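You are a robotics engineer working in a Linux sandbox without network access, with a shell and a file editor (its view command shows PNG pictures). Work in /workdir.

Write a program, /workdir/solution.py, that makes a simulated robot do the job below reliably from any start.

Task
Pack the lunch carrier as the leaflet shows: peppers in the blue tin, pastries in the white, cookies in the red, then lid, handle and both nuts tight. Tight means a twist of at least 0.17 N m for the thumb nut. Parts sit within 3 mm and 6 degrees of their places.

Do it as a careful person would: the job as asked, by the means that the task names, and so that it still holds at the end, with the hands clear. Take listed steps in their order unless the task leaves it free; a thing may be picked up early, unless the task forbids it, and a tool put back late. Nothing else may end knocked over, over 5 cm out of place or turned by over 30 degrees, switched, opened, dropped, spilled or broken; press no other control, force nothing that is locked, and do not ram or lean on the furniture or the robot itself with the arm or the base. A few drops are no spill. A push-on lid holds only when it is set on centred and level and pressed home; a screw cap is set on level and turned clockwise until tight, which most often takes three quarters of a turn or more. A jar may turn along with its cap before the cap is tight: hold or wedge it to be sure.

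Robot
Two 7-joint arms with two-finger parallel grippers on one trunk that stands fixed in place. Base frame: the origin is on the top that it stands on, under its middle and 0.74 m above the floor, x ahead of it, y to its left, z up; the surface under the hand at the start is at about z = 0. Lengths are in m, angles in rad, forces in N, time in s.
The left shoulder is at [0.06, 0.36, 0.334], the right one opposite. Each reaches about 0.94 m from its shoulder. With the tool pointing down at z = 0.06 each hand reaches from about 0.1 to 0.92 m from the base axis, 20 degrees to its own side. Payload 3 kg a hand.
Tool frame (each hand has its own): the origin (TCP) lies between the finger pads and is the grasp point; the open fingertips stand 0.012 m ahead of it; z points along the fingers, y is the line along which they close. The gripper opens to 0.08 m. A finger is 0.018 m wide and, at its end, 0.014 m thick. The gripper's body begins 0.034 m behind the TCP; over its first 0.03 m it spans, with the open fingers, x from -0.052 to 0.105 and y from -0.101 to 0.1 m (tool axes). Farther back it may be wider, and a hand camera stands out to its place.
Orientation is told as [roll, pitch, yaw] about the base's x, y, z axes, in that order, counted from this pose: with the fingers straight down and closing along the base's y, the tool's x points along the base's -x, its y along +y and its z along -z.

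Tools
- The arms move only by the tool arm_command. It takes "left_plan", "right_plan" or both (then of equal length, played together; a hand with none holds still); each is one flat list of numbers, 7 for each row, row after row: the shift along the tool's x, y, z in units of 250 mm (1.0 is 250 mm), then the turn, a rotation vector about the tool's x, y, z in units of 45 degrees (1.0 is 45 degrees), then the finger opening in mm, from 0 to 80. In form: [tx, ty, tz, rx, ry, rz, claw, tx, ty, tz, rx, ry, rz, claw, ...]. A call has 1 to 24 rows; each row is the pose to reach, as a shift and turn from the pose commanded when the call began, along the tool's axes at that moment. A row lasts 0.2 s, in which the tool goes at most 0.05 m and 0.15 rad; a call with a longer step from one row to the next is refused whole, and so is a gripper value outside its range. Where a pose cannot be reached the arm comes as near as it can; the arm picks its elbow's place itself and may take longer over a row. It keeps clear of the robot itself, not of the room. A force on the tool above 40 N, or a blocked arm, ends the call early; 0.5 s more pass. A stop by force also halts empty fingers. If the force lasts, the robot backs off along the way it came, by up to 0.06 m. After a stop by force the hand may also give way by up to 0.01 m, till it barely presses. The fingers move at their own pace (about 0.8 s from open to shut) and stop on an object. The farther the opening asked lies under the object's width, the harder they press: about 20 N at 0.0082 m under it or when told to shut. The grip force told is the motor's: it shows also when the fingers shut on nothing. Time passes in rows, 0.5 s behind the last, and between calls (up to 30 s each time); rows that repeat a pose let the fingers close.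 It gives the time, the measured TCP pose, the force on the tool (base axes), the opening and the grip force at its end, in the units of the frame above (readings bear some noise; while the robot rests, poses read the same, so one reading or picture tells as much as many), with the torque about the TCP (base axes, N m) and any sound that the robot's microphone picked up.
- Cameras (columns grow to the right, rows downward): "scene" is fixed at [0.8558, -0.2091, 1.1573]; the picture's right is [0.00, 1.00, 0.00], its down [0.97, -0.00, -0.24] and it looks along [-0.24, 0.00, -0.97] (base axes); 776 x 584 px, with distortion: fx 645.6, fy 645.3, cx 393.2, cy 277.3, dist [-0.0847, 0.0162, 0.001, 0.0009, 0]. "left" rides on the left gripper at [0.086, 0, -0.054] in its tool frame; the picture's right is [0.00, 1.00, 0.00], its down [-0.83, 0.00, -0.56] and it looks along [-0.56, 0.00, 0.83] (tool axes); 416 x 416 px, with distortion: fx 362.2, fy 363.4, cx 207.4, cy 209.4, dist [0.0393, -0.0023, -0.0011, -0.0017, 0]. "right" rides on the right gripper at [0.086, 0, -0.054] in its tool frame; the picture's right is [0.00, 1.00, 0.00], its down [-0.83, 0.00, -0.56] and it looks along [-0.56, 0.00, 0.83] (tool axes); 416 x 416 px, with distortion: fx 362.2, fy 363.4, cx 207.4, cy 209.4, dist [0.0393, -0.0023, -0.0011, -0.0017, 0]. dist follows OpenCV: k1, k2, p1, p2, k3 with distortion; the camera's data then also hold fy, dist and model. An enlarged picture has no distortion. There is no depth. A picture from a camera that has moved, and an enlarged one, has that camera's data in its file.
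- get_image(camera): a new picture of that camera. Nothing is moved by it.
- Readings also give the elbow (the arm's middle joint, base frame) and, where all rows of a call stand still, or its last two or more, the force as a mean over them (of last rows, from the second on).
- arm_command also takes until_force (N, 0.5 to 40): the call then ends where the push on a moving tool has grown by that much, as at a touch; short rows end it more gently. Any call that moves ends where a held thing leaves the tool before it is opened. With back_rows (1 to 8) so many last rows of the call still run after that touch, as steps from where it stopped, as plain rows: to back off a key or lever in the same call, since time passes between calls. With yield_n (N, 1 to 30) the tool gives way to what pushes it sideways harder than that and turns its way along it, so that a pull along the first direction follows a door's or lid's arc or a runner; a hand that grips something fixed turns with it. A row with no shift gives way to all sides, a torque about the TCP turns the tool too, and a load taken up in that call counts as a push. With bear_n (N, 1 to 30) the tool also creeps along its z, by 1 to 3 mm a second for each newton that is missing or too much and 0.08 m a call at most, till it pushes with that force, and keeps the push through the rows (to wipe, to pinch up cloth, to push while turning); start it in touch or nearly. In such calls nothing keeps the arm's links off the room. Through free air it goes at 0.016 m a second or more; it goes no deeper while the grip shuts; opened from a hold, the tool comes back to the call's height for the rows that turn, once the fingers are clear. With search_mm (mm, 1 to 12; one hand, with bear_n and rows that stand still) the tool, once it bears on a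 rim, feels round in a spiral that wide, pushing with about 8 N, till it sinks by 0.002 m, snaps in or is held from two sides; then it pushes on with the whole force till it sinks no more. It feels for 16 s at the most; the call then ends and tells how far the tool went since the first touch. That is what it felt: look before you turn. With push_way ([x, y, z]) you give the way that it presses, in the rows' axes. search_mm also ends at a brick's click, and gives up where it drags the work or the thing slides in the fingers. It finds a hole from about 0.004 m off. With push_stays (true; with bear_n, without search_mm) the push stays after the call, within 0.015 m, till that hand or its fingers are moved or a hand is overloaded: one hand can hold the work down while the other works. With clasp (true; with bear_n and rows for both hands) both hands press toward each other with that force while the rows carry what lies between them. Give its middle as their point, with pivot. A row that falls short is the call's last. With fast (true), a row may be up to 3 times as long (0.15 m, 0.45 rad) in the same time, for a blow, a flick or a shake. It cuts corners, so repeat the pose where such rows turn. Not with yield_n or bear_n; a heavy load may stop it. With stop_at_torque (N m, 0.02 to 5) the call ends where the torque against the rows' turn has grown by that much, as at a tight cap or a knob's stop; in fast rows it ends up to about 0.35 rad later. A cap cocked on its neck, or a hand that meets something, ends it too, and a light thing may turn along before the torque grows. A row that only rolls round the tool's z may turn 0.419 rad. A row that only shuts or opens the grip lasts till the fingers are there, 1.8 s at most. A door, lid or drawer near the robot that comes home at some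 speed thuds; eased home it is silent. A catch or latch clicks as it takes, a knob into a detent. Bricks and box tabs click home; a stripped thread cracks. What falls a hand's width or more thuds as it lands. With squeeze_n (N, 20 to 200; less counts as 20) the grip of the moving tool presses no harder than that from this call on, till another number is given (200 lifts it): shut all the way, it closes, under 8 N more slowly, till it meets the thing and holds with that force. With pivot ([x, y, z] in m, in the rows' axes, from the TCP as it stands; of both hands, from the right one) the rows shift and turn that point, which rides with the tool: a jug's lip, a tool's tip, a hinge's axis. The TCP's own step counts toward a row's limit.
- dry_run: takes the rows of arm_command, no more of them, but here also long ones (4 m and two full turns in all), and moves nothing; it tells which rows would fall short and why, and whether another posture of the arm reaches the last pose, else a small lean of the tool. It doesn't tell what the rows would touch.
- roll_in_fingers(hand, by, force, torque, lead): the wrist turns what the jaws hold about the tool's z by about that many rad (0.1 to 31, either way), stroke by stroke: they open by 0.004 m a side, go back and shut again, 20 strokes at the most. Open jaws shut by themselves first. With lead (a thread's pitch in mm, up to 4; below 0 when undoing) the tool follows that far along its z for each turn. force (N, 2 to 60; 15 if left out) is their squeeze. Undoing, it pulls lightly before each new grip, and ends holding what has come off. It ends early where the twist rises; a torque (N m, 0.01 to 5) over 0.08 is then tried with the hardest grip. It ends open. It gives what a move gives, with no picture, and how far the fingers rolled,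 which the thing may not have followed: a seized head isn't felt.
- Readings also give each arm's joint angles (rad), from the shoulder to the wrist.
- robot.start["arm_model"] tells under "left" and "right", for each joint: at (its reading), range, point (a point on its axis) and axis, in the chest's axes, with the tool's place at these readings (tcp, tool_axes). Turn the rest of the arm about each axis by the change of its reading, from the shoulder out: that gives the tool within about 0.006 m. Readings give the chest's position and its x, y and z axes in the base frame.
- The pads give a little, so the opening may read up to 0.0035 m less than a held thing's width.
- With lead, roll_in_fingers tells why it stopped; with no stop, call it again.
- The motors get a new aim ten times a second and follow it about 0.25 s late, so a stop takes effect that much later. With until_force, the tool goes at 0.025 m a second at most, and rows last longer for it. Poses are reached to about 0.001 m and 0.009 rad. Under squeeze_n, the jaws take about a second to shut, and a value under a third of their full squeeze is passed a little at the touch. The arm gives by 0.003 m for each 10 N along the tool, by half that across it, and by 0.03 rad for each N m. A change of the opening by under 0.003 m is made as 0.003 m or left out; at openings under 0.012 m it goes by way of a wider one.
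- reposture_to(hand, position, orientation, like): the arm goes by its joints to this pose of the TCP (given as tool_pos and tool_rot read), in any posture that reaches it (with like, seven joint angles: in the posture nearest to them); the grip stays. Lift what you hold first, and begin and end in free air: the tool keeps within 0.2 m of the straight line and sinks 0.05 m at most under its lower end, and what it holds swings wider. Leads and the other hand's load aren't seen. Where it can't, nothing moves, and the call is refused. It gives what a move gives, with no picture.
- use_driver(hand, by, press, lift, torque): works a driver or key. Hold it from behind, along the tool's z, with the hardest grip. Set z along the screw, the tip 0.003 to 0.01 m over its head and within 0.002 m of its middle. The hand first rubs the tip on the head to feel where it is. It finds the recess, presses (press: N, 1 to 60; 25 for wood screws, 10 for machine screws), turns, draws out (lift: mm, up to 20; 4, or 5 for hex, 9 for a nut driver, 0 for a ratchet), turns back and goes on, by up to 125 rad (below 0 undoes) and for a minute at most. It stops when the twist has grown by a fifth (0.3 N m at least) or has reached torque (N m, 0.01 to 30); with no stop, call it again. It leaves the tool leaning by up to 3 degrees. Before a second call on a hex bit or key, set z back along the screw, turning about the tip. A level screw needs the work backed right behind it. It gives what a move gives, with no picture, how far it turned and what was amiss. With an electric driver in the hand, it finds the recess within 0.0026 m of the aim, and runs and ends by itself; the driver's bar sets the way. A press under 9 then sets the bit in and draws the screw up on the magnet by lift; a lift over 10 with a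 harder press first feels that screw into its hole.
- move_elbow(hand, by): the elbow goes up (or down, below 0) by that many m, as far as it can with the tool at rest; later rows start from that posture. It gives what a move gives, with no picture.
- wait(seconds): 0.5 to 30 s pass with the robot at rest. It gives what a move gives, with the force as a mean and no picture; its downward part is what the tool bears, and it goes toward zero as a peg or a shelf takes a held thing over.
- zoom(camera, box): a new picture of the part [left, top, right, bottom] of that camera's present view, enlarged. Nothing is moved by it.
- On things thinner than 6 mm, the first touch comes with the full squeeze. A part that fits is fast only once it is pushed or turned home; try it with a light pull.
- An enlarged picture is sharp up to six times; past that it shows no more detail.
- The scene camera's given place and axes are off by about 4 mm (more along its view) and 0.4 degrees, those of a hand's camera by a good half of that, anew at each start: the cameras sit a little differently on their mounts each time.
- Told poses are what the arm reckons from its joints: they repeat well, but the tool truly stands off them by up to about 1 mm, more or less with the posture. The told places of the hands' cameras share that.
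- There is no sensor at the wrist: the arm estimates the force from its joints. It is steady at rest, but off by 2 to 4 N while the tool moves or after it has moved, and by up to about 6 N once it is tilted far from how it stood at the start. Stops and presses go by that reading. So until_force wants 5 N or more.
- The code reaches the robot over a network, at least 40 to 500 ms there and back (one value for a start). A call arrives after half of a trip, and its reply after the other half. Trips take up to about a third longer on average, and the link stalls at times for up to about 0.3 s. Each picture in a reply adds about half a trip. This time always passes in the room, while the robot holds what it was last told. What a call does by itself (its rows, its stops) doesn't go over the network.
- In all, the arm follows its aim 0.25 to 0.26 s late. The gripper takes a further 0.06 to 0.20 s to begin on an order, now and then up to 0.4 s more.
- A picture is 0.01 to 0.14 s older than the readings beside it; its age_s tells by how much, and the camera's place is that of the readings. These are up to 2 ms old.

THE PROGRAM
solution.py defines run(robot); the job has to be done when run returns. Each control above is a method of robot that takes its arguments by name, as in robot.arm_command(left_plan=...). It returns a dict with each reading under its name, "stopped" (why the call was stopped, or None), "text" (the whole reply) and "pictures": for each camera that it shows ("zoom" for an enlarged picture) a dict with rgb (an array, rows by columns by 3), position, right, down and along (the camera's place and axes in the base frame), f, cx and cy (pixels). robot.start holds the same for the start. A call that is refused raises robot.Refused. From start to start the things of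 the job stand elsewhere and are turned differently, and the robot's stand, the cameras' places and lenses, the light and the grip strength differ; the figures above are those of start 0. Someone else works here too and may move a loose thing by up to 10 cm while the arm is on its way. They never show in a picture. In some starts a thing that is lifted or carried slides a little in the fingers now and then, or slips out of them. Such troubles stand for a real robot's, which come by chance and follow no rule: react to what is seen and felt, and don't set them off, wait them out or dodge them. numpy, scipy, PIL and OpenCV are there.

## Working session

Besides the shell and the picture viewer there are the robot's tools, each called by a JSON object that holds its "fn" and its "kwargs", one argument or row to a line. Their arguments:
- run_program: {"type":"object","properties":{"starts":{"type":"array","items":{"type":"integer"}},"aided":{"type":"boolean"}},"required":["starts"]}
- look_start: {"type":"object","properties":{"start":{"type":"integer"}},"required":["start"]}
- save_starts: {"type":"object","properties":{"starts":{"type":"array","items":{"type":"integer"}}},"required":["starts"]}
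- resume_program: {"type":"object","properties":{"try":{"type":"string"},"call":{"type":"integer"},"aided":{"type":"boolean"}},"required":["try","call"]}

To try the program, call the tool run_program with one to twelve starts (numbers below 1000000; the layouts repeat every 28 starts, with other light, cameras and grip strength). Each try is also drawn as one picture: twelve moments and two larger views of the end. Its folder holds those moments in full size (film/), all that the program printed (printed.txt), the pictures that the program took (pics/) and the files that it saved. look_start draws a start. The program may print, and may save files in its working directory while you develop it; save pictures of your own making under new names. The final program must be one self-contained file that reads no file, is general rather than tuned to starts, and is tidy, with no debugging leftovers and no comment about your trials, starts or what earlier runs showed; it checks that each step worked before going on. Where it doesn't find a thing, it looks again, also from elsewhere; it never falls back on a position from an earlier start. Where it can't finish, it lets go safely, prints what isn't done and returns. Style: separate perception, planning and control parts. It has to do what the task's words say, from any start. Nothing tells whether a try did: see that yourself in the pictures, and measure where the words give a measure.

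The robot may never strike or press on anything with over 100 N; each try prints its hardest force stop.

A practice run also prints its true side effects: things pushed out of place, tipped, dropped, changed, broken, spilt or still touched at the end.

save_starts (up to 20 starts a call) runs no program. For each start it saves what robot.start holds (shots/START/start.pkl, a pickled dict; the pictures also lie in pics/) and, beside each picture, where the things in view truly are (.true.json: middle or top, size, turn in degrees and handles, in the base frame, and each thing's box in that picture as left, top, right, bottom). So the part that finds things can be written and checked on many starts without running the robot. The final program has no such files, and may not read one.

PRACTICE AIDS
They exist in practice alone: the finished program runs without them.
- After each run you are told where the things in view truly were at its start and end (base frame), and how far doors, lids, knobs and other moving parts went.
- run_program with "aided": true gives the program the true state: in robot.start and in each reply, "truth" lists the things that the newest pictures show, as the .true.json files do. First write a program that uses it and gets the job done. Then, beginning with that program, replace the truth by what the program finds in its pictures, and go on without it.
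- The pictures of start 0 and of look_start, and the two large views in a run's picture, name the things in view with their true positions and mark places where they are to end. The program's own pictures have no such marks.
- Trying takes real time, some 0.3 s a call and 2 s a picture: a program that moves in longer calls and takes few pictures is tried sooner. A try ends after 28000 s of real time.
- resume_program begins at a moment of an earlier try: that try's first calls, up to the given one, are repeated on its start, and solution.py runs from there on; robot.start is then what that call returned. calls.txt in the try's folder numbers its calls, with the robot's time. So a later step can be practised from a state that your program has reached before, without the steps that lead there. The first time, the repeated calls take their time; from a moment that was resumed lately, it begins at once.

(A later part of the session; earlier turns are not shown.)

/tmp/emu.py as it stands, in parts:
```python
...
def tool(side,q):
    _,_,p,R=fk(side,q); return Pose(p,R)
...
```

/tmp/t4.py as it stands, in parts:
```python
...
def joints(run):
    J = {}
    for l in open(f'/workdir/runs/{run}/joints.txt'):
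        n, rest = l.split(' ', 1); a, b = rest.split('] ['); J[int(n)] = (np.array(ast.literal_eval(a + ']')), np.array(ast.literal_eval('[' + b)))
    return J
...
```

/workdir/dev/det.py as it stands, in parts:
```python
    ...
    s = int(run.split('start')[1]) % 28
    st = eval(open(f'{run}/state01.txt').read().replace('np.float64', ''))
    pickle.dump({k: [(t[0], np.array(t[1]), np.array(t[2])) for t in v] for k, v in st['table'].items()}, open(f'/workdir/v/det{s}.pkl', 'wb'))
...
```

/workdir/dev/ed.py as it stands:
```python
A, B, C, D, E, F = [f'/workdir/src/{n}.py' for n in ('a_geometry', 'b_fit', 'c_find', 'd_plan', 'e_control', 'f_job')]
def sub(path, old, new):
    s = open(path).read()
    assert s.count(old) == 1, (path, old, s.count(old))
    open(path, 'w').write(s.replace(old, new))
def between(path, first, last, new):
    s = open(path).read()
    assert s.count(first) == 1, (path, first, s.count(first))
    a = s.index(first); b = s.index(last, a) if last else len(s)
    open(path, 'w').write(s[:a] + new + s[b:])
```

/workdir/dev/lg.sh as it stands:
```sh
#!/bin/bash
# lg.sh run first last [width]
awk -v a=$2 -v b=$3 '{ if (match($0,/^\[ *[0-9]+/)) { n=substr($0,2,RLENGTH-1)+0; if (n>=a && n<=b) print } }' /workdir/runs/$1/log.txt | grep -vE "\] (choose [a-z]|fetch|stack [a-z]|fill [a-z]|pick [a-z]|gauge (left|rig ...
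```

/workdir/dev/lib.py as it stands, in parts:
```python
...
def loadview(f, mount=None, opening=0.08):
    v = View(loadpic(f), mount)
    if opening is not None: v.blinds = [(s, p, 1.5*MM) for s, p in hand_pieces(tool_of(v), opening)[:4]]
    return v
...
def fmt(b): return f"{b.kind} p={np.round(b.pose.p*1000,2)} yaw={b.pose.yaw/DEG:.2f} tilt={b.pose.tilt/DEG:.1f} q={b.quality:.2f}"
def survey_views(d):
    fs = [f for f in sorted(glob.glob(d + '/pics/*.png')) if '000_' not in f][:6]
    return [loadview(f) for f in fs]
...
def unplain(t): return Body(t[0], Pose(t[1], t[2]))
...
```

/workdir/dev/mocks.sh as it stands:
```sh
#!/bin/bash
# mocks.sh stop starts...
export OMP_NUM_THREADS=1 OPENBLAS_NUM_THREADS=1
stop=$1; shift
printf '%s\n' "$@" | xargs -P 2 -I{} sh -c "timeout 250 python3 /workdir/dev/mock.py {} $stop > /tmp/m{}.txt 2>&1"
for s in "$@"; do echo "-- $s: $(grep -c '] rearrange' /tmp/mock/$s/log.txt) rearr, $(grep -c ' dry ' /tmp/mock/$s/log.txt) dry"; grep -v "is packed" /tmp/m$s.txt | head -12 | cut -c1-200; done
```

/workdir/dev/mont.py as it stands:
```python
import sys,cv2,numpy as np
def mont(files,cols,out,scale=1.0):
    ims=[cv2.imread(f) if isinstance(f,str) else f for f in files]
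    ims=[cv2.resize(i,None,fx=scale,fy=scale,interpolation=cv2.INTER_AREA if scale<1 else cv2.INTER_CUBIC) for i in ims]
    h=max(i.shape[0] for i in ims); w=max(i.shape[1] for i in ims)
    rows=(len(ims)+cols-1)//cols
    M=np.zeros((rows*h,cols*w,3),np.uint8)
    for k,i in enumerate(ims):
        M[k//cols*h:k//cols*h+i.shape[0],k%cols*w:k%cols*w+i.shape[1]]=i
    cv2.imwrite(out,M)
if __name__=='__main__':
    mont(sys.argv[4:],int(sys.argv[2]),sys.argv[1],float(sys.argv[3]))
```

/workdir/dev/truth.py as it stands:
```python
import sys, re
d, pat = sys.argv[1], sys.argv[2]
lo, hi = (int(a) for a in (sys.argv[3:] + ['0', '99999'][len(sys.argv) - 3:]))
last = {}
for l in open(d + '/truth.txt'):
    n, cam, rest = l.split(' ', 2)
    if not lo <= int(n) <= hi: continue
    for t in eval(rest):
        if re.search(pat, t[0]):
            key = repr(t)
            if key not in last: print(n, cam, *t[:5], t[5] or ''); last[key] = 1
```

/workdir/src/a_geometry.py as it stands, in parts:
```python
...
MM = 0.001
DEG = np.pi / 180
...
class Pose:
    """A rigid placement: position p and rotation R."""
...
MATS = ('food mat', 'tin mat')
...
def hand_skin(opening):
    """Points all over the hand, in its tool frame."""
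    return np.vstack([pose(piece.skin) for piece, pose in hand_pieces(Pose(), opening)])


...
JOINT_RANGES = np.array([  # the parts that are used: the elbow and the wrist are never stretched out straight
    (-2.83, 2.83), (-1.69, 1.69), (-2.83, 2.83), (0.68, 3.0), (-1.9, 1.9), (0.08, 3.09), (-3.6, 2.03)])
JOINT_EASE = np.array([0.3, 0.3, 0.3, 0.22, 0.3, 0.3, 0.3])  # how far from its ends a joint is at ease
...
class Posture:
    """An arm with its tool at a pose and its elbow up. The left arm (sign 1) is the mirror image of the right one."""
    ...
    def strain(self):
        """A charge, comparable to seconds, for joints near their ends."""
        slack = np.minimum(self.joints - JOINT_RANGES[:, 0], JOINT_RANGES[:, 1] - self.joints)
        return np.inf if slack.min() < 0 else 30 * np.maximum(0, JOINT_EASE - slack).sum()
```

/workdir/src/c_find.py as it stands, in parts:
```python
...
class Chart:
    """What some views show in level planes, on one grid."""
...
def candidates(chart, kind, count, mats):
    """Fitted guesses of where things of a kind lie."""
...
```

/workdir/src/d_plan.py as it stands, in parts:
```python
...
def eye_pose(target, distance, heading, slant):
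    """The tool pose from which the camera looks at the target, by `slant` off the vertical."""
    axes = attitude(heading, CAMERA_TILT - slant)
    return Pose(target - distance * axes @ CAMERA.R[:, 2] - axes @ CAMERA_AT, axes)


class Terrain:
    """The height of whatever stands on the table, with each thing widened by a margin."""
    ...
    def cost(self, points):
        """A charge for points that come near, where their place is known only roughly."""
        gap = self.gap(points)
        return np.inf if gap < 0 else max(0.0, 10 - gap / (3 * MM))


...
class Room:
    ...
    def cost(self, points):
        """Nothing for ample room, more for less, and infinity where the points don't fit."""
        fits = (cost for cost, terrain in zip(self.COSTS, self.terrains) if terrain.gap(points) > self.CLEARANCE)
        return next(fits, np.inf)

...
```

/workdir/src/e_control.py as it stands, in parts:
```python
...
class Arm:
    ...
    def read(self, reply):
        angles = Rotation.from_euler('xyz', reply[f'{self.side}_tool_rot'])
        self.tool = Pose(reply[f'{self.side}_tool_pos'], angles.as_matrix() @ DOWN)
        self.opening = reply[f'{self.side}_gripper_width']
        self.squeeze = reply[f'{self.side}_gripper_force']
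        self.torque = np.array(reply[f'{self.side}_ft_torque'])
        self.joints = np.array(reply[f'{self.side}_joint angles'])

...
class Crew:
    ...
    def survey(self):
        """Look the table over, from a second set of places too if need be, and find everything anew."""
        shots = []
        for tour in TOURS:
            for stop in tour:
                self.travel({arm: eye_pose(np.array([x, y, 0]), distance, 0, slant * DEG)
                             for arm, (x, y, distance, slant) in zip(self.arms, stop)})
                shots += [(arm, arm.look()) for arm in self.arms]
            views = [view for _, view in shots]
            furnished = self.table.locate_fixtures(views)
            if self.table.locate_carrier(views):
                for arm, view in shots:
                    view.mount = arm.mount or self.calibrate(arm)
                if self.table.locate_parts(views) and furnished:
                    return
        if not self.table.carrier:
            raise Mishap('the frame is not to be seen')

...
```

```bash
cd /workdir && cat > /tmp/e1.py <<'EOF'
import sys; sys.path.insert(0,'/workdir/dev')
from ed import *
sub(A, '''        """A charge, comparable to seconds, for joints near their ends."""
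        slack = np.minimum(self.joints - JOINT_RANGES[:, 0], JOINT_RANGES[:, 1] - self.joints)
        return np.inf if slack.min() < 0 else 30 * np.maximum(0, JOINT_EASE - slack).sum()''',
'''        """A charge, comparable to seconds, for joints near their ends and for reaching in front of the other shoulder."""
        slack = np.minimum(self.joints - JOINT_RANGES[:, 0], JOINT_RANGES[:, 1] - self.joints)
        across = max(0.0, -np.sign(self.shoulder[1]) * self.tool.p[1] - 0.27)
        return np.inf if slack.min() < 0 else 30 * np.maximum(0, JOINT_EASE - slack).sum() + 250 * across''')
EOF
python3 /tmp/e1.py; dev/mocks.sh 10 11 13 6 16 14 22; for s in 11 13 6 16 14 22; do echo "== $s"; awk '/===== 9/,/===== 10/' /tmp/mock/$s/log.txt | grep -E "choose ->|inspect|arm \{'left_plan': [0-9]+\}" | cut -c1-170 | head -8; done
```

```text
-- 11: 1 rearr, 0 dry
[228 317] stopped as asked
[228 317] end
start 11 cpu 25 {'elbow': 12.0, 'hinge': 0.689, 'link': 0.023, 'hand': 1.0, 'repost': 1.0}
-- 13: 0 rearr, 0 dry
[200 260] stopped as asked
[200 260] end
start 13 cpu 18 {'elbow': 4.0, 'hinge': 0.426, 'link': 0.04, 'hand': 1.0, 'repost': 0.0}
-- 6: 0 rearr, 0 dry
[195 254] stopped as asked
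[195 254] end
start 6 cpu 15 {'elbow': 5.0, 'hinge': 0.419, 'link': 0.039, 'hand': 1.0, 'repost': 0.0}
-- 16: 1 rearr, 0 dry
[229 310] stopped as asked
[229 310] end
start 16 cpu 26 {'elbow': 13.0, 'hinge': 0.478, 'link': 0.025, 'hand': 1.0, 'repost': 0.0}
-- 14: 2 rearr, 0 dry
[231 311] stopped as asked
[231 311] end
start 14 cpu 34 {'elbow': 9.0, 'hinge': 0.724, 'link': 0.039, 'hand': 1.0, 'repost': 0.0}
-- 22: 0 rearr, 0 dry
[199 261] stopped as asked
[199 261] end
start 22 cpu 14 {'elbow': 8.0, 'hinge': 0.741, 'link': 0.043, 'hand': 1.0, 'repost': 0.0}
== 11
[ 195  262.7] inspect red tin
[ 197  269.3]     arm {'left_plan': 9} l [ 371.6  -245.68  244.1 ] h-130.0 F[0. 0. 0.] Tz0.0 w52.7/0  
[ 199  272.8]     arm {'left_plan': 15} l [ 253.53 -266.5   244.1 ] h-30.0 F[0. 0. 0.] Tz0.0 w52.7/0  
[ 200  272.8] inspect -> red tin p=[ 323.11 -305.27    1.28] yaw=82.7 tilt=4.1 q=0.00 cpu 0.4
[ 201  275.1]     arm {'left_plan': 9} l [343.5  61.6 363.7] h-60.0 F[0. 0. 0.] Tz0.0 w52.7/0  
[ 205  277.5] choose -> right pick [ 376.1  -312.79   36.95] h82 lean 15 release [ 530.71 -166.79  124.2 ] h89 lean 16 gripcost 5.333333333333333 cpu 0.6
[ 214  290.0]     arm {'left_plan': 9} l [606.32  61.6  363.7 ] h-120.0 F[0. 0. 0.] Tz0.0 w52.7/0  
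[ 215  294.3]     arm {'left_plan': 19} l [479.9 500.1 354. ] h-0.0 F[0. 0. 0.] Tz0.0 w52.7/0  
== 13
[ 174  225.5] inspect red tin
[ 176  231.9]     arm {'left_plan': 8} l [ 247.52 -352.98  247.62] h-30.0 F[0. 0. 0.] Tz0.0 w52.7/0  
[ 178  235.4]     arm {'left_plan': 15} l [ 365.6  -332.16  247.62] h-130.0 F[0. 0. 0.] Tz0.0 w52.7/0  
[ 179  235.4] inspect -> red tin p=[ 318.75 -392.74    4.98] yaw=155.0 tilt=7.8 q=0.00 cpu 0.6
[ 180  237.9]     arm {'left_plan': 10} l [445.38  67.25 363.7 ] h-70.0 F[0. 0. 0.] Tz0.0 w52.7/0  
[ 182  237.9] choose -> right pick [ 337.86 -341.36   39.45] h-25 lean 23 release [ 516.62 -127.13  125.07] h20 lean 30 gripcost 10.0 cpu 0.8
[ 191  250.1]     arm {'left_plan': 9} l [704.2   21.61 363.7 ] h-130.0 F[0. 0. 0.] Tz0.0 w52.7/0  
[ 199  260.0]     arm {'left_plan': 9} l [445.38  67.25 363.7 ] h-70.0 F[0. 0. 0.] Tz0.0 w52.7/0  
== 6
[ 176  229.3] choose -> right pick [ 347.57 -327.52   32.88] h95 lean 30 release [ 594.81 -186.36  125.08] h84 lean 30 gripcost 10.0 cpu 0.5
[ 185  242.7]     arm {'left_plan': 9} l [670.76  47.33 363.7 ] h-120.0 F[0. 0. 0.] Tz0.0 w52.7/0  
[ 194  253.8]     arm {'left_plan': 9} l [407.94  47.33 363.7 ] h-60.0 F[0. 0. 0.] Tz0.0 w52.7/0  
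== 16
[ 197  265.5] inspect red tin
[ 199  270.1]     arm {'left_plan': 10} l [ 358.58 -320.5   247.45] h-130.0 F[0. 0. 0.] Tz0.0 w52.7/0  
[ 201  273.6]     arm {'left_plan': 15} l [ 240.51 -341.32  247.45] h-30.0 F[0. 0. 0.] Tz0.0 w52.7/0  
[ 202  273.6] inspect -> red tin p=[ 311.25 -380.66    4.74] yaw=100.5 tilt=6.6 q=0.00 cpu 0.5
[ 203  276.5]     arm {'left_plan': 12} l [372.75  70.58 363.7 ] h-70.0 F[0. 0. 0.] Tz0.0 w52.7/0  
[ 207  278.9] choose -> right pick [ 362.01 -370.22   43.58] h-78 lean 29 release [ 407.24 -183.1   125.07] h97 lean 30 gripcost 10.0 cpu 0.7
[ 217  296.4]     arm {'left_plan': 9} l [631.57  24.95 363.7 ] h-130.0 F[0. 0. 0.] Tz0.0 w52.7/0  
[ 225  306.2]     arm {'left_plan': 2} l [663.97  -7.45 363.7 ] h-140.0 F[0. 0. 0.] Tz0.0 w52.7/0  
== 14
[ 211  282.7] choose -> left pick [ 305.86 -269.07   31.  ] h153 lean 0 release [ 449.68 -175.18  123.2 ] h-102 lean 0 gripcost 0.0 cpu 0.7
[ 212  287.2]     arm {'left_plan': 20} l [ 305.86 -269.07  101.  ] h152.6 F[0. 0. 0.] Tz0.0 w21.0/0  
[ 217  294.1]     arm {'left_plan': 2} l [ 305.86 -269.07   56.  ] h152.6 F[0. 0. 0.] Tz0.0 w4.0/20  
[ 219  297.8]     arm {'left_plan': 16} l [ 449.68 -175.18  210.  ] h-101.6 F[0. 0. 0.] Tz0.0 w4.0/20  
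[ 227  307.8]     arm {'left_plan': 1} l [ 449.68 -175.18  119.2 ] h-101.6 F[0. 0. 0.] Tz0.0 w21.0/0  
[ 228  308.9]     arm {'left_plan': 3} l [ 449.68 -175.18  216.  ] h-101.6 F[0. 0. 0.] Tz0.0 w21.0/0  
== 22
[ 178  236.2]     arm {'left_plan': 8} l [374.02  55.88 363.7 ] h-80.0 F[0. 0. 0.] Tz0.0 w52.7/0  
[ 180  236.2] choose -> right pick [ 290.23 -436.48   32.88] h15 lean 30 release [ 434.58 -256.7   125.08] h16 lean 30 gripcost 10.0 cpu 0.6
[ 189  250.2]     arm {'left_plan': 9} l [620.99 -34.01 363.7 ] h-140.0 F[0. 0. 0.] Tz0.0 w52.7/0  
[ 198  261.3]     arm {'left_plan': 9} l [374.02  55.88 363.7 ] h-80.0 F[0. 0. 0.] Tz0.0 w52.7/0  
```

```bash
cd /workdir && dev/lg.sh 025_start11 225 240 260; echo; dev/lg.sh 025_start11 425 440 230
```

```text
[ 225 567.0] arm {L: 15} l [465.2 277. 186.6] h169.8 F[-2.2 2.2 -0.6] Tz-0.1 w51.6/0.1 
[ 226 567.0] inspect -> pepper p=[417.04 283.71 -0. ] yaw=-0.0 tilt=0.0 q=0.72 cpu 0.8
[ 226 567.0] pick -> False cpu 0.9
[ 228 567.0] choose -> left pick [420.14 278.34 33. ] h-60 lean 13 release [ 492.33 -149.89 43.3 ] h-136 lean 13 gripcost 0 cpu 0.9
[ 229 573.9] arm {L: 18} l [420. 277.9 77.8] h-59.6 F[-0.1 1.1 1.7] Tz-0.1 w51.6/0.0 
[ 230 573.9] fit031 pick | pepper p=[417.74 282.25 0. ] yaw=-60.0 tilt=0.0 q=0.39 d=[ 0.7 -1.46 0. ] r=[ 0. -0. 0.] slips [[0.0, -0.0, -1.6]] 
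[ 231 577.3] arm {L: 3, U: 6.0} l [421.2 277. 32.9] h-59.8 F[-0.8 -0.5 2.2] Tz0.0 w51.6/0.0 
[ 232 578.8] arm {L: 1, sq: 20} l [421.2 277.1 32.9] h-59.8 F[-0.8 -0.4 2.1] Tz0.01 w37.5/9.0 
[ 233 580.0] arm {L: 2} l [420.5 276.3 58.2] h-59.8 F[-0.7 0.8 -0.6] Tz-0.12 w37.5/8.5 
[ 234 580.0] fit032 holds | pepper p=[418.69 276.21 26.3 ] yaw=-61.2 tilt=11.6 q=0.66 d=[ 0.74 -1.34 0.56] r=[-11.61 -1.72 -1.23] slips [[-0.1, 0.4, -0.1]] paint 1.00 cpu 0.1
[ 234 580.0] pick -> True cpu 0.6
[ 235 584.0] arm {L: 12} l [ 490.9 -150.1 210.8] h-132.9 F[-1.2 1.1 0.5] Tz-0.06 w37.5/8.5 
[ 237 584.0] fit033 gauge | pepper p=[ 495.62 -145.45 180.6 ] yaw=-136.1 tilt=1.5 q=0.67 d=[-0.12 0.18 1.01] r=[ 0.6 1.17 -0.33] | blue tin p=[ 473.88 -167.58 4.3 ] yaw=89.2 tilt=0.0 q=0.75 d=[ 0.07 0.41 -0. ] r=[-0. 0. -0.18] slips [[0.7, 0.1, 0.6], [-0.3, -0
[ 237 584.0] gauge -> load in tool [-6.03 -2.2 30.25] nominal [-1.38 0. 33.55] rot [ 4.99 -11.21 3.04] cpu 0.8
[ 238 592.6] arm {L: 8, U: 6.0} l [ 492. -149.5 73.1] h-131.9 F[-0.7 1.5 0. ] Tz-0.15 w37.5/8.4 l changed by as much as was asked; 
[ 238 592.6] MISHAP in fill the pepper met something on its way into the blue tin
[ 238 592.6] take_stock
[ 239 592.6] fit034 holds | pepper p=[ 496.19 -146.34 42.5 ] yaw=-136.0 tilt=1.5 q=0.81 d=[-0.74 -0.71 -0.4 ] r=[-0.35 0.92 -0.13] slips [[0.4, -0.0, 0.1]] paint 1.00 cpu 0.2
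[ 240 594.9] arm {L: 4} l [ 490.4 -151.2 210.2] h-132.0 F[-1.2 0.3 0.5] Tz-0.11 w37.5/8.7 
[ 240 594.9] set_down left 

[ 425 942.3] arm {L: 3} l [ 457.4 -149.5 216.4] h-46.3 F[0.9 0.3 0.2] Tz-0.01 w42.9/0.1 
[ 427 945.9] arm {L: 11} l [ 454. -145.2 208. ] h-121.3 F[-0.8 -0.3 2.2] Tz-0.14 w42.9/0.0 
[ 428 945.9] fit060 confirm | cookie p=[ 453.06 -146.52 97.79] yaw=-46.2 tilt=0.4 q=0.83 d=[-0.27 -1.53 -0.41] r=[ 0.18 -0.39 0. ] | red tin p=[ 475.3 -168.89 92.2 ] yaw=88.8 tilt=0.0 q=0.75 d=[-0.15 -0.68 0. ] r=[ 0. -0. 0.07] sl
[ 428 945.9] confirm -> rel [21.91 22.7 6. ] want (22.7, 22.7, 6.0) error 0.8 mm 0.0 deg cpu 1.7
[ 428 945.9] done packing a cookie
[ 428 945.9] ===== 11 packing a cookie
[ 430 945.9] choose -> left pick [471.45 50.32 24.5 ] h-120 lean 6 release [ 493.38 -187.72 114.7 ] h134 lean 6 gripcost 0 cpu 1.0
[ 431 951.9] arm {L: 6} l [470.9 50.8 70. ] h-119.8 F[0.5 0.5 2.1] Tz-0.12 w52.9/0.1 
[ 432 951.9] fit061 pick | cookie p=[476.75 55.68 8. ] yaw=-120.0 tilt=0.0 q=0.87 d=[2.3 0.16 0. ] r=[-0. 0. 0.] slips [[-0.0, -0.0, -0.2]] 
[ 433 955.3] arm {L: 3, U: 6.0} l [473.2 50.6 24.5] h-119.9 F[-0.3 0.4 2.5] Tz0.06 w52.9/0.1 
[ 434 956.6] arm {L: 1, sq: 20} l [473.3 50.6 24.7] h-119.9 F[0. 0.4 2.7] Tz0.05 w38.6/3.9 
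[ 435 957.9] arm {L: 2} l [473.4 50.9 49.3] h-119.8 F[-0.3 0. 1.2] Tz-0.1 w36.7/0.1 stopped in row 2 (left hand): the held thing left the tool; 
[ 436 958.9] arm {L: 1} l [473.5 50.8 49.6] h-119.9 F[-0.6 -0.1 1.3] Tz-0.12 w36.7/0.2 
[ 437 958.9] fit062 holds | cookie p=[478.27 59.38 31.7 ] yaw=-120.0 tilt=0.5 q=0.07 d=[ 1.8 3.33 -1.21] r=[-0.23 0.53 -0.03] slips [[-0.1, -0.9, 0.3]] paint 0.48 cpu 0.1
[ 437 958.9] MISHAP in pick the cookie is not in the fingers
[ 437 958.9] take_stock
[ 438 958.9] fit063 holds | cookie p=[474.53 52.6 35.1 ] yaw=-120.0 tilt=1.0 q=0.08 d=[-2.18 -3.63 2.19] r=[ 0.75 -0.69 0.02] slips [[0.8, 0.7, -0.5]] paint 0.23 cpu 0.1
[ 439 961.8] arm {L: 1} l [473.5 50.8 49.6] h-119.9 F[-0.6 -0.2 1.3] Tz-0.13 w40.8/0.0 
[ 440 963.5] arm {L: 4} l [472.4 50.7 216.9] h-119.9 F[ 0.9 0.4 -0.2] Tz-0.17 w40.8/0.0 
[ 440 963.5] survey
```

```bash
cd /workdir && dev/lg.sh 025_start11 205 226 200 | grep -v " arm "; R=runs/025_start11; python3 dev/mont.py v/m.png 2 0.6 $R/fit030*.jpg $R/fit031*.jpg $R/fit032*.jpg $R/fit034*.jpg $R/fit033*.jpg; python3 dev/truth.py $R pepper 215 242 | cut -c1-250
```

```text
[ 206 514.8] elbow right [ 0.93 0.88 0.18 1.12 -0.2 1.09 -2.54] 
[ 207 514.8] inspect -> pepper p=[421. 265.64 16.23] yaw=104.8 tilt=81.6 q=0.72 cpu 0.9
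[ 207 514.8] pick -> False cpu 1.2
[ 207 514.8] choose -> none cpu 1.5
[ 207 514.8] rearrange pepper
[ 210 527.1] choose -> left pick [414.79 288.65 19.74] h105 lean 54 release [639.58 5.79 32.1 ] h-90 lean 28 gripcost 0.0 cpu 5.5
[ 212 531.9] fit029 pick | pepper p=[423.27 268.25 13.79] yaw=115.1 tilt=77.5 q=0.27 d=[-0.97 1.14 -0.97] r=[ 3.81 1.64 10.03] slips [[0.0, -0.0, 0.8]] 
[ 212 531.9] inspect pepper
[ 217 546.4] inspect -> pepper p=[425.77 267.18 16.16] yaw=119.3 tilt=82.4 q=0.72 cpu 0.9
[ 217 546.4] pick -> False cpu 1.1
[ 217 546.4] choose -> none cpu 1.3
[ 217 546.4] rearrange pepper
[ 220 556.0] choose -> left pick [412.83 290.25 22.72] h-61 lean 14 release [479.12 237.53 35.11] h90 lean 68 gripcost 0.75 cpu 2.8
[ 222 559.7] fit030 pick | pepper p=[427.47 264.87 22.79] yaw=120.1 tilt=89.5 q=0.20 d=[ 1.31 -2.33 4.07] r=[-6.15 -3.58 0.94] slips [[0.0, -0.0, -1.0]] 
[ 222 559.7] inspect pepper
[ 226 567.0] inspect -> pepper p=[417.04 283.71 -0. ] yaw=-0.0 tilt=0.0 q=0.72 cpu 0.8
[ 226 567.0] pick -> False cpu 0.9
215 right stuffed pepper [0.45, -0.144, 0.031] 134.0 0 [0.01, 0.051] 
215 right stuffed pepper [0.498, -0.19, 0.031] 29.0 0 [0.01, 0.051] 
215 right stuffed pepper [0.454, -0.188, 0.031] -127.0 0 [0.01, 0.051] 
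215 right stuffed pepper [0.418, 0.283, 0.023] -28.0 14 [-0.004, 0.049] 
234 left stuffed pepper [0.417, 0.283, 0.048] -26.0 13 [0.022, 0.074] 
236 right stuffed pepper [0.498, -0.143, 0.202] -101.0 2 [0.181, 0.223] 
237 left stuffed pepper [0.498, -0.143, 0.202] -101.0 2 [0.18, 0.223] 
239 left stuffed pepper [0.451, -0.144, 0.031] 134.0 0 [0.01, 0.051] 
239 left stuffed pepper [0.498, -0.191, 0.031] 29.0 0 [0.01, 0.051] 
239 left stuffed pepper [0.499, -0.143, 0.064] -101.0 2 [0.043, 0.085] 
```

View /workdir/v/m.png

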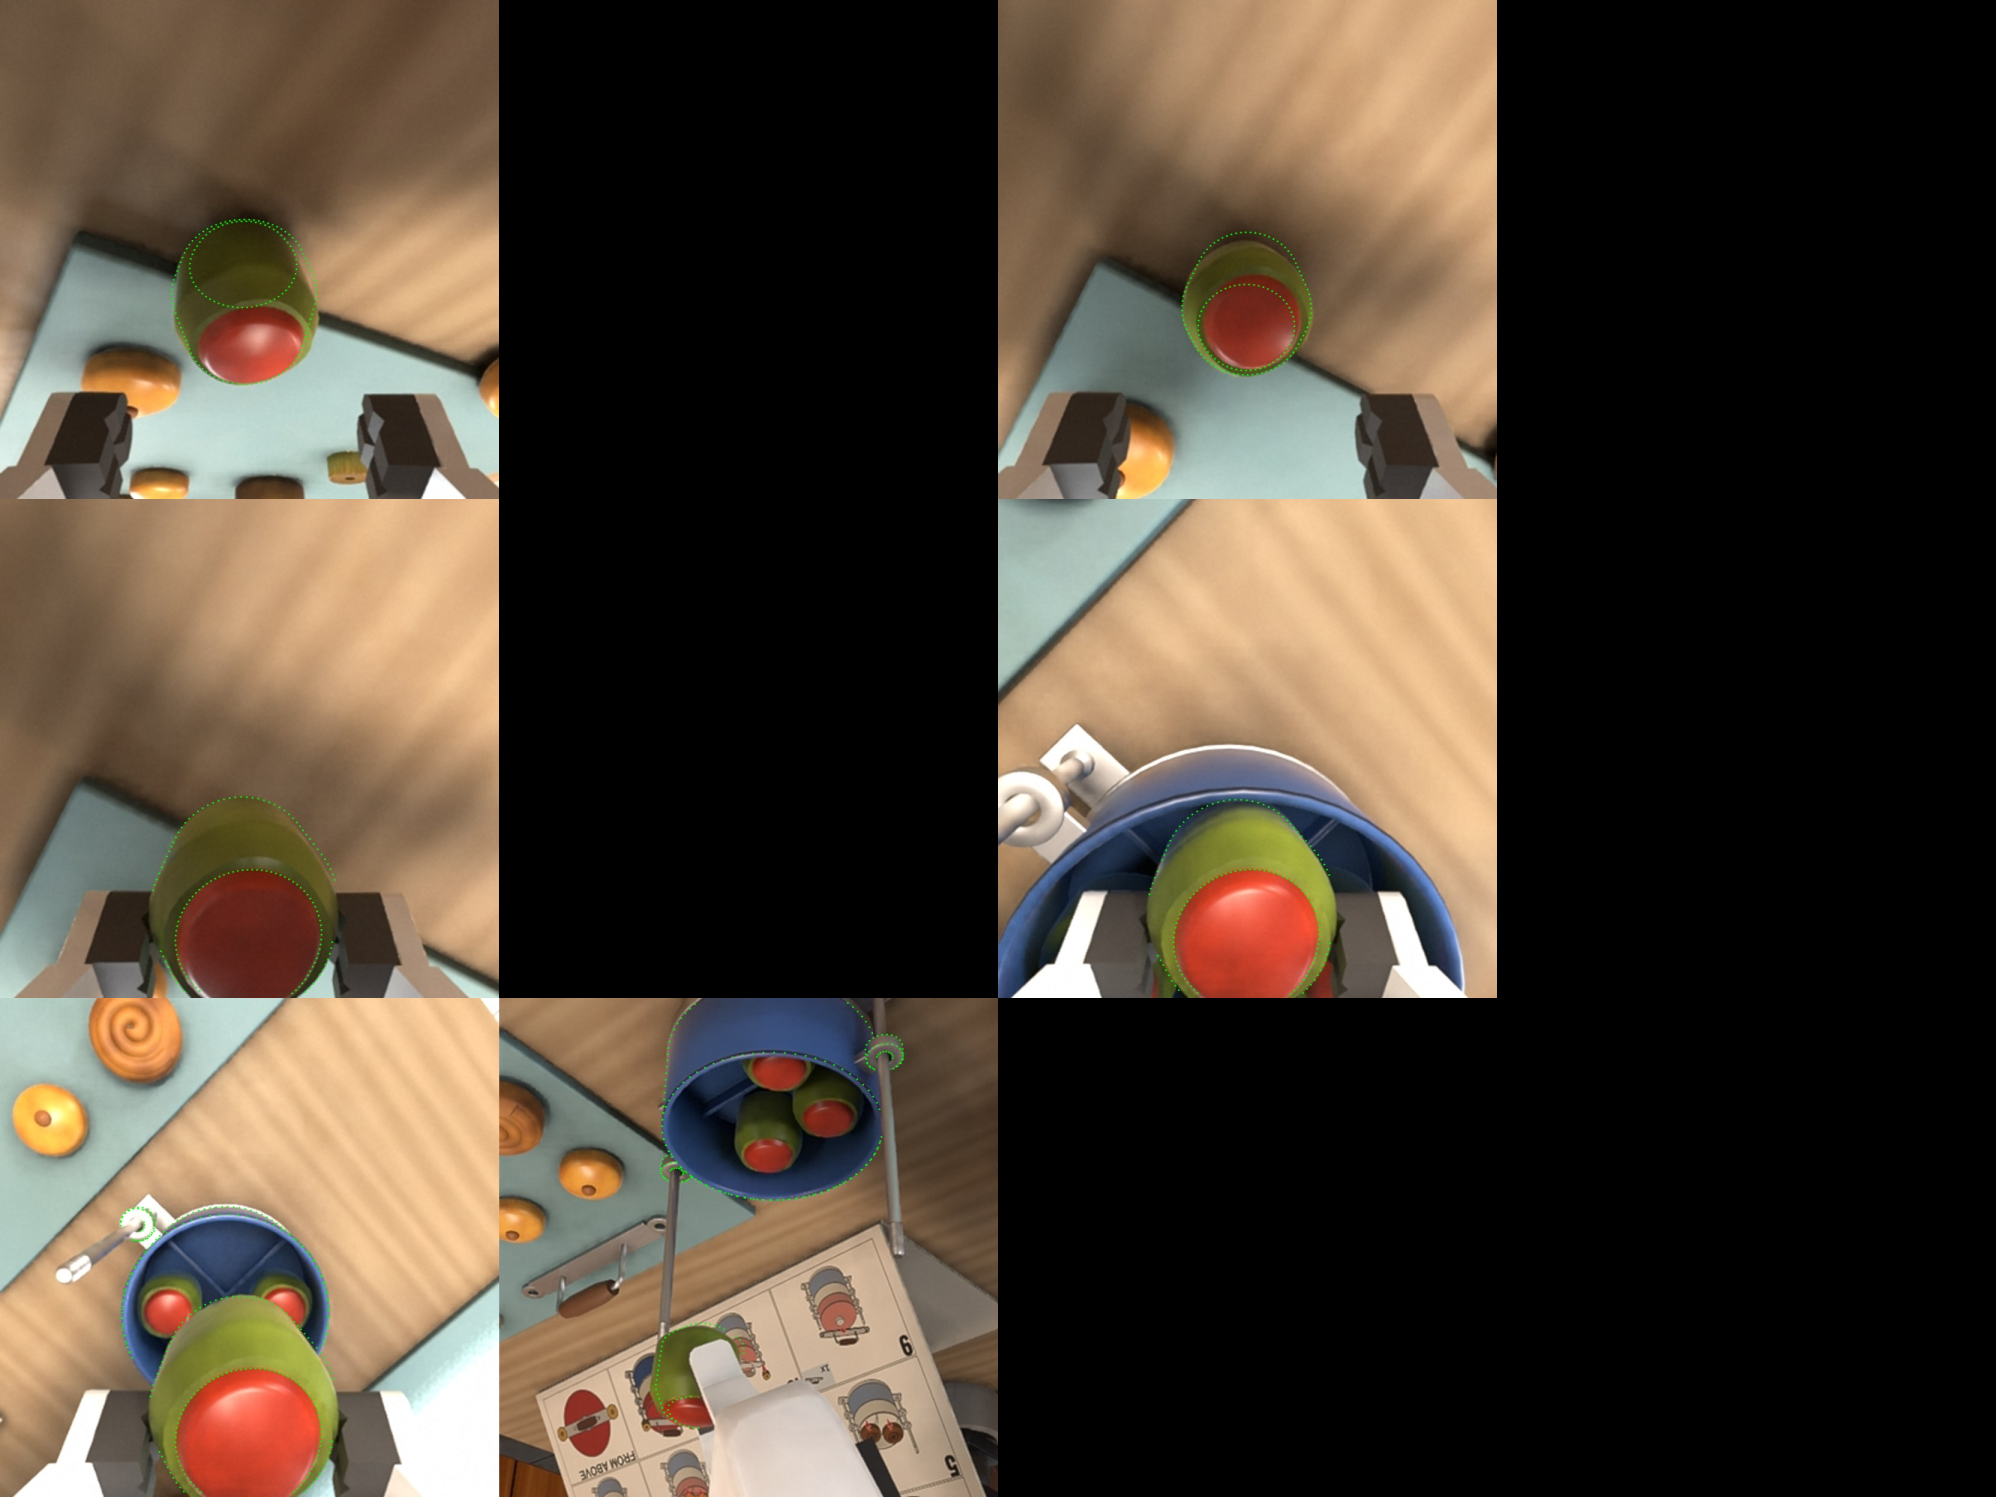

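```bash
cd /workdir && cat > /tmp/t10.py <<'EOF'
import sys; sys.path.insert(0,'/workdir/dev')
from lib import *
def state(d,k):
    st=eval(open(f'{d}/state{k:02d}.txt').read().replace('np.float64',''))
    return {k:[unplain(t) for t in v] for k,v in st['table'].items()},{s:Pose(*v[:2]) for s,v in st['arms'].items()}
d='runs/025_start11'; T,M=state(d,5); mats=[b for b in T['fixtures'] if b.kind in MATS]
files=sorted(f for f in glob.glob(d+'/pics/*.png') if 195<int(f.split('/')[-1][:3])<232 and 'zoom' not in f)
print([f.split('/')[-1] for f in files])
V={int(f.split('/')[-1][:3]):loadview(f,M[f.split('_')[-1][:-4]],0.052) for f in files}
for pair in eval(sys.argv[1]):
    views=[V[k] for k in pair]
    print(pair,[fmt(b) for b in candidates(Chart(views),'pepper',1,mats)][:2])
EOF
python3 /tmp/t10.py "[]"; dev/lg.sh 025_start11 186 207 170 | grep -v " arm "
```

```text
['197_right.png', '203_left.png', '206_right.png', '208_right.png', '214_left.png', '217_right.png', '220_right.png', '226_left.png', '229_right.png']
[ 188 462.8] choose -> left pick [412.94 293.68 26.63] h107 lean 57 release [639.56 12.79 38.1 ] h-90 lean 28 gripcost 1.75 cpu 4.7
[ 190 467.6] fit027 pick | pepper p=[421.13 264.53 15.91] yaw=107.2 tilt=87.0 q=0.15 d=[-0.49 -0.98 -1.91] r=[-1.48 -0.46 0.75] slips [[0.0, -0.0, 2.0]] 
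[ 190 467.6] inspect pepper
[ 195 482.8] elbow right [ 0.87 0.89 0.27 1.13 -0.28 1.09 -2.5 ] 
[ 196 482.8] inspect -> pepper p=[422.15 265.87 16.68] yaw=108.3 tilt=83.8 q=0.72 cpu 0.9
[ 196 482.8] pick -> False cpu 1.1
[ 196 482.8] choose -> none cpu 1.2
[ 196 482.8] rearrange pepper
[ 199 494.5] choose -> left pick [412.83 293.5 26.91] h109 lean 60 release [639.54 12.79 38.1 ] h-90 lean 24 gripcost 1.75 cpu 5.1
[ 201 499.6] fit028 pick | pepper p=[421.92 265.77 15.29] yaw=109.5 tilt=82.1 q=0.18 d=[-0.57 -0.3 -0.81] r=[1.52 0.55 1.11] slips [[0.0, 0.0, 1.0]] 
[ 201 499.6] inspect pepper
[ 206 514.8] elbow right [ 0.93 0.88 0.18 1.12 -0.2 1.09 -2.54] 
[ 207 514.8] inspect -> pepper p=[421. 265.64 16.23] yaw=104.8 tilt=81.6 q=0.72 cpu 0.9
[ 207 514.8] pick -> False cpu 1.2
[ 207 514.8] choose -> none cpu 1.5
[ 207 514.8] rearrange pepper
```

```bash
cd /workdir && cat > /tmp/t11.py <<'EOF'
import sys; sys.path.insert(0,'/workdir/dev')
from lib import *
D=pickle.load(open('v/det11.pkl','rb')); bodies=[unplain(t) for v in D.values() for t in v]
ter=Terrain(bodies,15*MM)
for sign,target,dist in ((1,(0.418,0.283,0.02),0.27),(-1,(0.32,-0.39,0.03),0.32),(-1,(0.30,-0.45,0.03),0.32)):
    sh=np.array([0.06,0.36*sign,0.334]); print(target)
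    for slant in (30,):
        for h in range(0,360,20):
            t=eye_pose(np.array(target),dist,h*DEG,slant*DEG); p=Posture(sh,sign,t)
            print('  ',slant,h,(t.p/MM).round(),p.joints.round(2),round(p.strain,1),round(ter.cost(np.vstack([t(hand_skin(0.05)),p.skin])),1))
EOF
python3 /tmp/t11.py
```

```text
(0.418, 0.283, 0.02)
   30 0 [365. 283. 194.] [ 0.24 -0.45  0.    2.92  0.03  0.75  0.22] 4.1 0.0
   30 20 [368. 265. 194.] [ 0.29 -0.43  0.    2.9   0.07  0.73  0.58] 3.6 0.0
   30 40 [377. 249. 194.] [ 0.32 -0.39  0.    2.87  0.1   0.7   0.94] 2.8 0.0
   30 60 [391. 237. 194.] [ 0.34 -0.34  0.    2.84  0.12  0.66  1.29] 1.7 0.0
   30 80 [409. 231. 194.] [ 0.34 -0.29  0.    2.8   0.13  0.62  1.63] 0.6 0.0
   30 100 [427. 231. 194.] [ 0.33 -0.25  0.    2.76  0.12  0.59  1.98] 7.4 0.0
   30 120 [445. 237. 194.] [ 0.3  -0.21  0.    2.73  0.09  0.57  2.32] inf 0.0
   30 140 [459. 249. 194.] [ 0.27 -0.18  0.    2.71  0.06  0.55 -3.62] inf 0.0
   30 160 [468. 265. 194.] [ 0.23 -0.17  0.    2.7   0.02  0.54 -3.28] 0.0 0.0
   30 180 [471. 283. 194.] [ 0.19 -0.17  0.    2.7  -0.03  0.54 -2.93] 0.0 0.0
   30 200 [468. 301. 194.] [ 0.15 -0.19  0.    2.71 -0.07  0.55 -2.59] 0.0 0.0
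   30 220 [459. 317. 194.] [ 0.12 -0.22  0.    2.74 -0.1   0.57 -2.24] 0.0 0.0
   30 240 [445. 329. 194.] [ 0.09 -0.26  0.    2.77 -0.12  0.6  -1.9 ] 0.0 0.0
   30 260 [427. 335. 194.] [ 0.08 -0.3   0.    2.81 -0.13  0.63 -1.56] 0.8 0.0
   30 280 [409. 335. 194.] [ 0.09 -0.35  0.    2.85 -0.12  0.67 -1.21] 2.0 0.0
   30 300 [391. 329. 194.] [ 0.11 -0.4   0.    2.88 -0.09  0.71 -0.86] 3.0 0.0
   30 320 [377. 317. 194.] [ 0.15 -0.43  0.    2.9  -0.06  0.73 -0.51] 3.7 0.0
   30 340 [368. 301. 194.] [ 0.19 -0.45  0.    2.92 -0.02  0.75 -0.14] 4.1 0.0
(0.32, -0.39, 0.03)
   30 0 [ 242. -390.  247.] [-0.15 -1.28  0.    3.17 -0.01  1.32 -0.15] inf 0.0
   30 20 [ 246. -417.  247.] [-0.26 -1.22  0.    3.16 -0.04  1.26 -0.59] inf 0.0
   30 40 [ 260. -440.  247.] [-0.33 -1.11  0.    3.13 -0.07  1.16 -1.  ] inf 0.0
   30 60 [ 281. -458.  247.] [-0.37 -0.98  0.    3.08 -0.08  1.05 -1.37] inf 0.0
   30 80 [ 306. -467.  247.] [-0.37 -0.86  0.    3.03 -0.09  0.95 -1.72] inf 0.0
   30 100 [ 334. -467.  247.] [-0.34 -0.75  0.    2.98 -0.08  0.87 -2.04] 6.1 0.0
   30 120 [ 359. -458.  247.] [-0.3  -0.67  0.    2.94 -0.07  0.82 -2.34] 4.8 0.0
   30 140 [ 380. -440.  247.] [-0.23 -0.61  0.    2.91 -0.05  0.78 -2.64] 3.8 0.0
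   30 160 [ 394. -417.  247.] [-0.16 -0.58  0.    2.89 -0.02  0.76 -2.94] 3.2 0.0
   30 180 [ 398. -390.  247.] [-0.09 -0.58  0.    2.89  0.01  0.76 -3.24] 3.2 0.0
   30 200 [ 394. -363.  247.] [-0.02 -0.6   0.    2.9   0.04  0.77 -3.54] 10.6 0.0
   30 220 [ 380. -340.  247.] [ 0.05 -0.65  0.    2.93  0.06  0.8  -3.84] inf 0.0
   30 240 [ 359. -322.  247.] [ 0.1  -0.72  0.    2.97  0.08  0.85  2.14] inf 0.0
   30 260 [ 334. -313.  247.] [ 0.13 -0.82  0.    3.02  0.09  0.92  1.83] inf 0.0
   30 280 [ 306. -313.  247.] [ 0.14 -0.94  0.    3.07  0.09  1.02  1.49] inf 0.0
   30 300 [ 281. -322.  247.] [ 0.12 -1.07  0.    3.11  0.08  1.13  1.13] inf 0.0
   30 320 [ 260. -340.  247.] [ 0.06 -1.19  0.    3.15  0.05  1.23  0.74] inf 0.0
   30 340 [ 246. -363.  247.] [-0.04 -1.26  0.    3.17  0.02  1.31  0.3 ] inf 0.0
(0.3, -0.45, 0.03)
   30 0 [ 222. -450.  247.] [-0.47 -1.28  0.    3.18 -0.04  1.31 -0.46] inf 0.0
   30 20 [ 226. -477.  247.] [-0.56 -1.18  0.    3.15 -0.06  1.22 -0.89] inf 0.0
   30 40 [ 240. -500.  247.] [-0.61 -1.05  0.    3.11 -0.08  1.1  -1.27] inf 0.0
   30 60 [ 261. -518.  247.] [-0.62 -0.92  0.    3.06 -0.09  1.   -1.62] inf 0.0
   30 80 [ 286. -527.  247.] [-0.6  -0.81  0.    3.01 -0.09  0.91 -1.95] inf 0.0
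   30 100 [ 314. -527.  247.] [-0.56 -0.71  0.    2.97 -0.07  0.84 -2.26] 5.6 0.0
   30 120 [ 339. -518.  247.] [-0.5  -0.65  0.    2.93 -0.05  0.8  -2.56] 4.5 0.0
   30 140 [ 360. -500.  247.] [-0.43 -0.61  0.    2.91 -0.03  0.77 -2.85] 3.8 0.0
   30 160 [ 374. -477.  247.] [-0.36 -0.6   0.    2.9   0.    0.77 -3.15] 3.6 0.0
   30 180 [ 378. -450.  247.] [-0.28 -0.61  0.    2.91  0.03  0.77 -3.45] 8.2 0.0
   30 200 [ 374. -423.  247.] [-0.21 -0.65  0.    2.93  0.06  0.8  -3.74] inf 0.0
   30 220 [ 360. -400.  247.] [-0.16 -0.72  0.    2.97  0.08  0.84  2.24] inf 0.0
   30 240 [ 339. -382.  247.] [-0.11 -0.81  0.    3.02  0.09  0.91  1.93] inf 0.0
   30 260 [ 314. -373.  247.] [-0.09 -0.93  0.    3.07  0.09  1.    1.6 ] inf 0.0
   30 280 [ 286. -373.  247.] [-0.11 -1.06  0.    3.11  0.08  1.11  1.25] inf 0.0
   30 300 [ 261. -382.  247.] [-0.16 -1.19  0.    3.15  0.06  1.23  0.86] inf 0.0
   30 320 [ 240. -400.  247.] [-0.25 -1.29  0.    3.18  0.03  1.32  0.44] inf 0.0
   30 340 [ 226. -423.  247.] [-0.36 -1.32  0.    3.19 -0.    1.35 -0.01] inf 0.0
```

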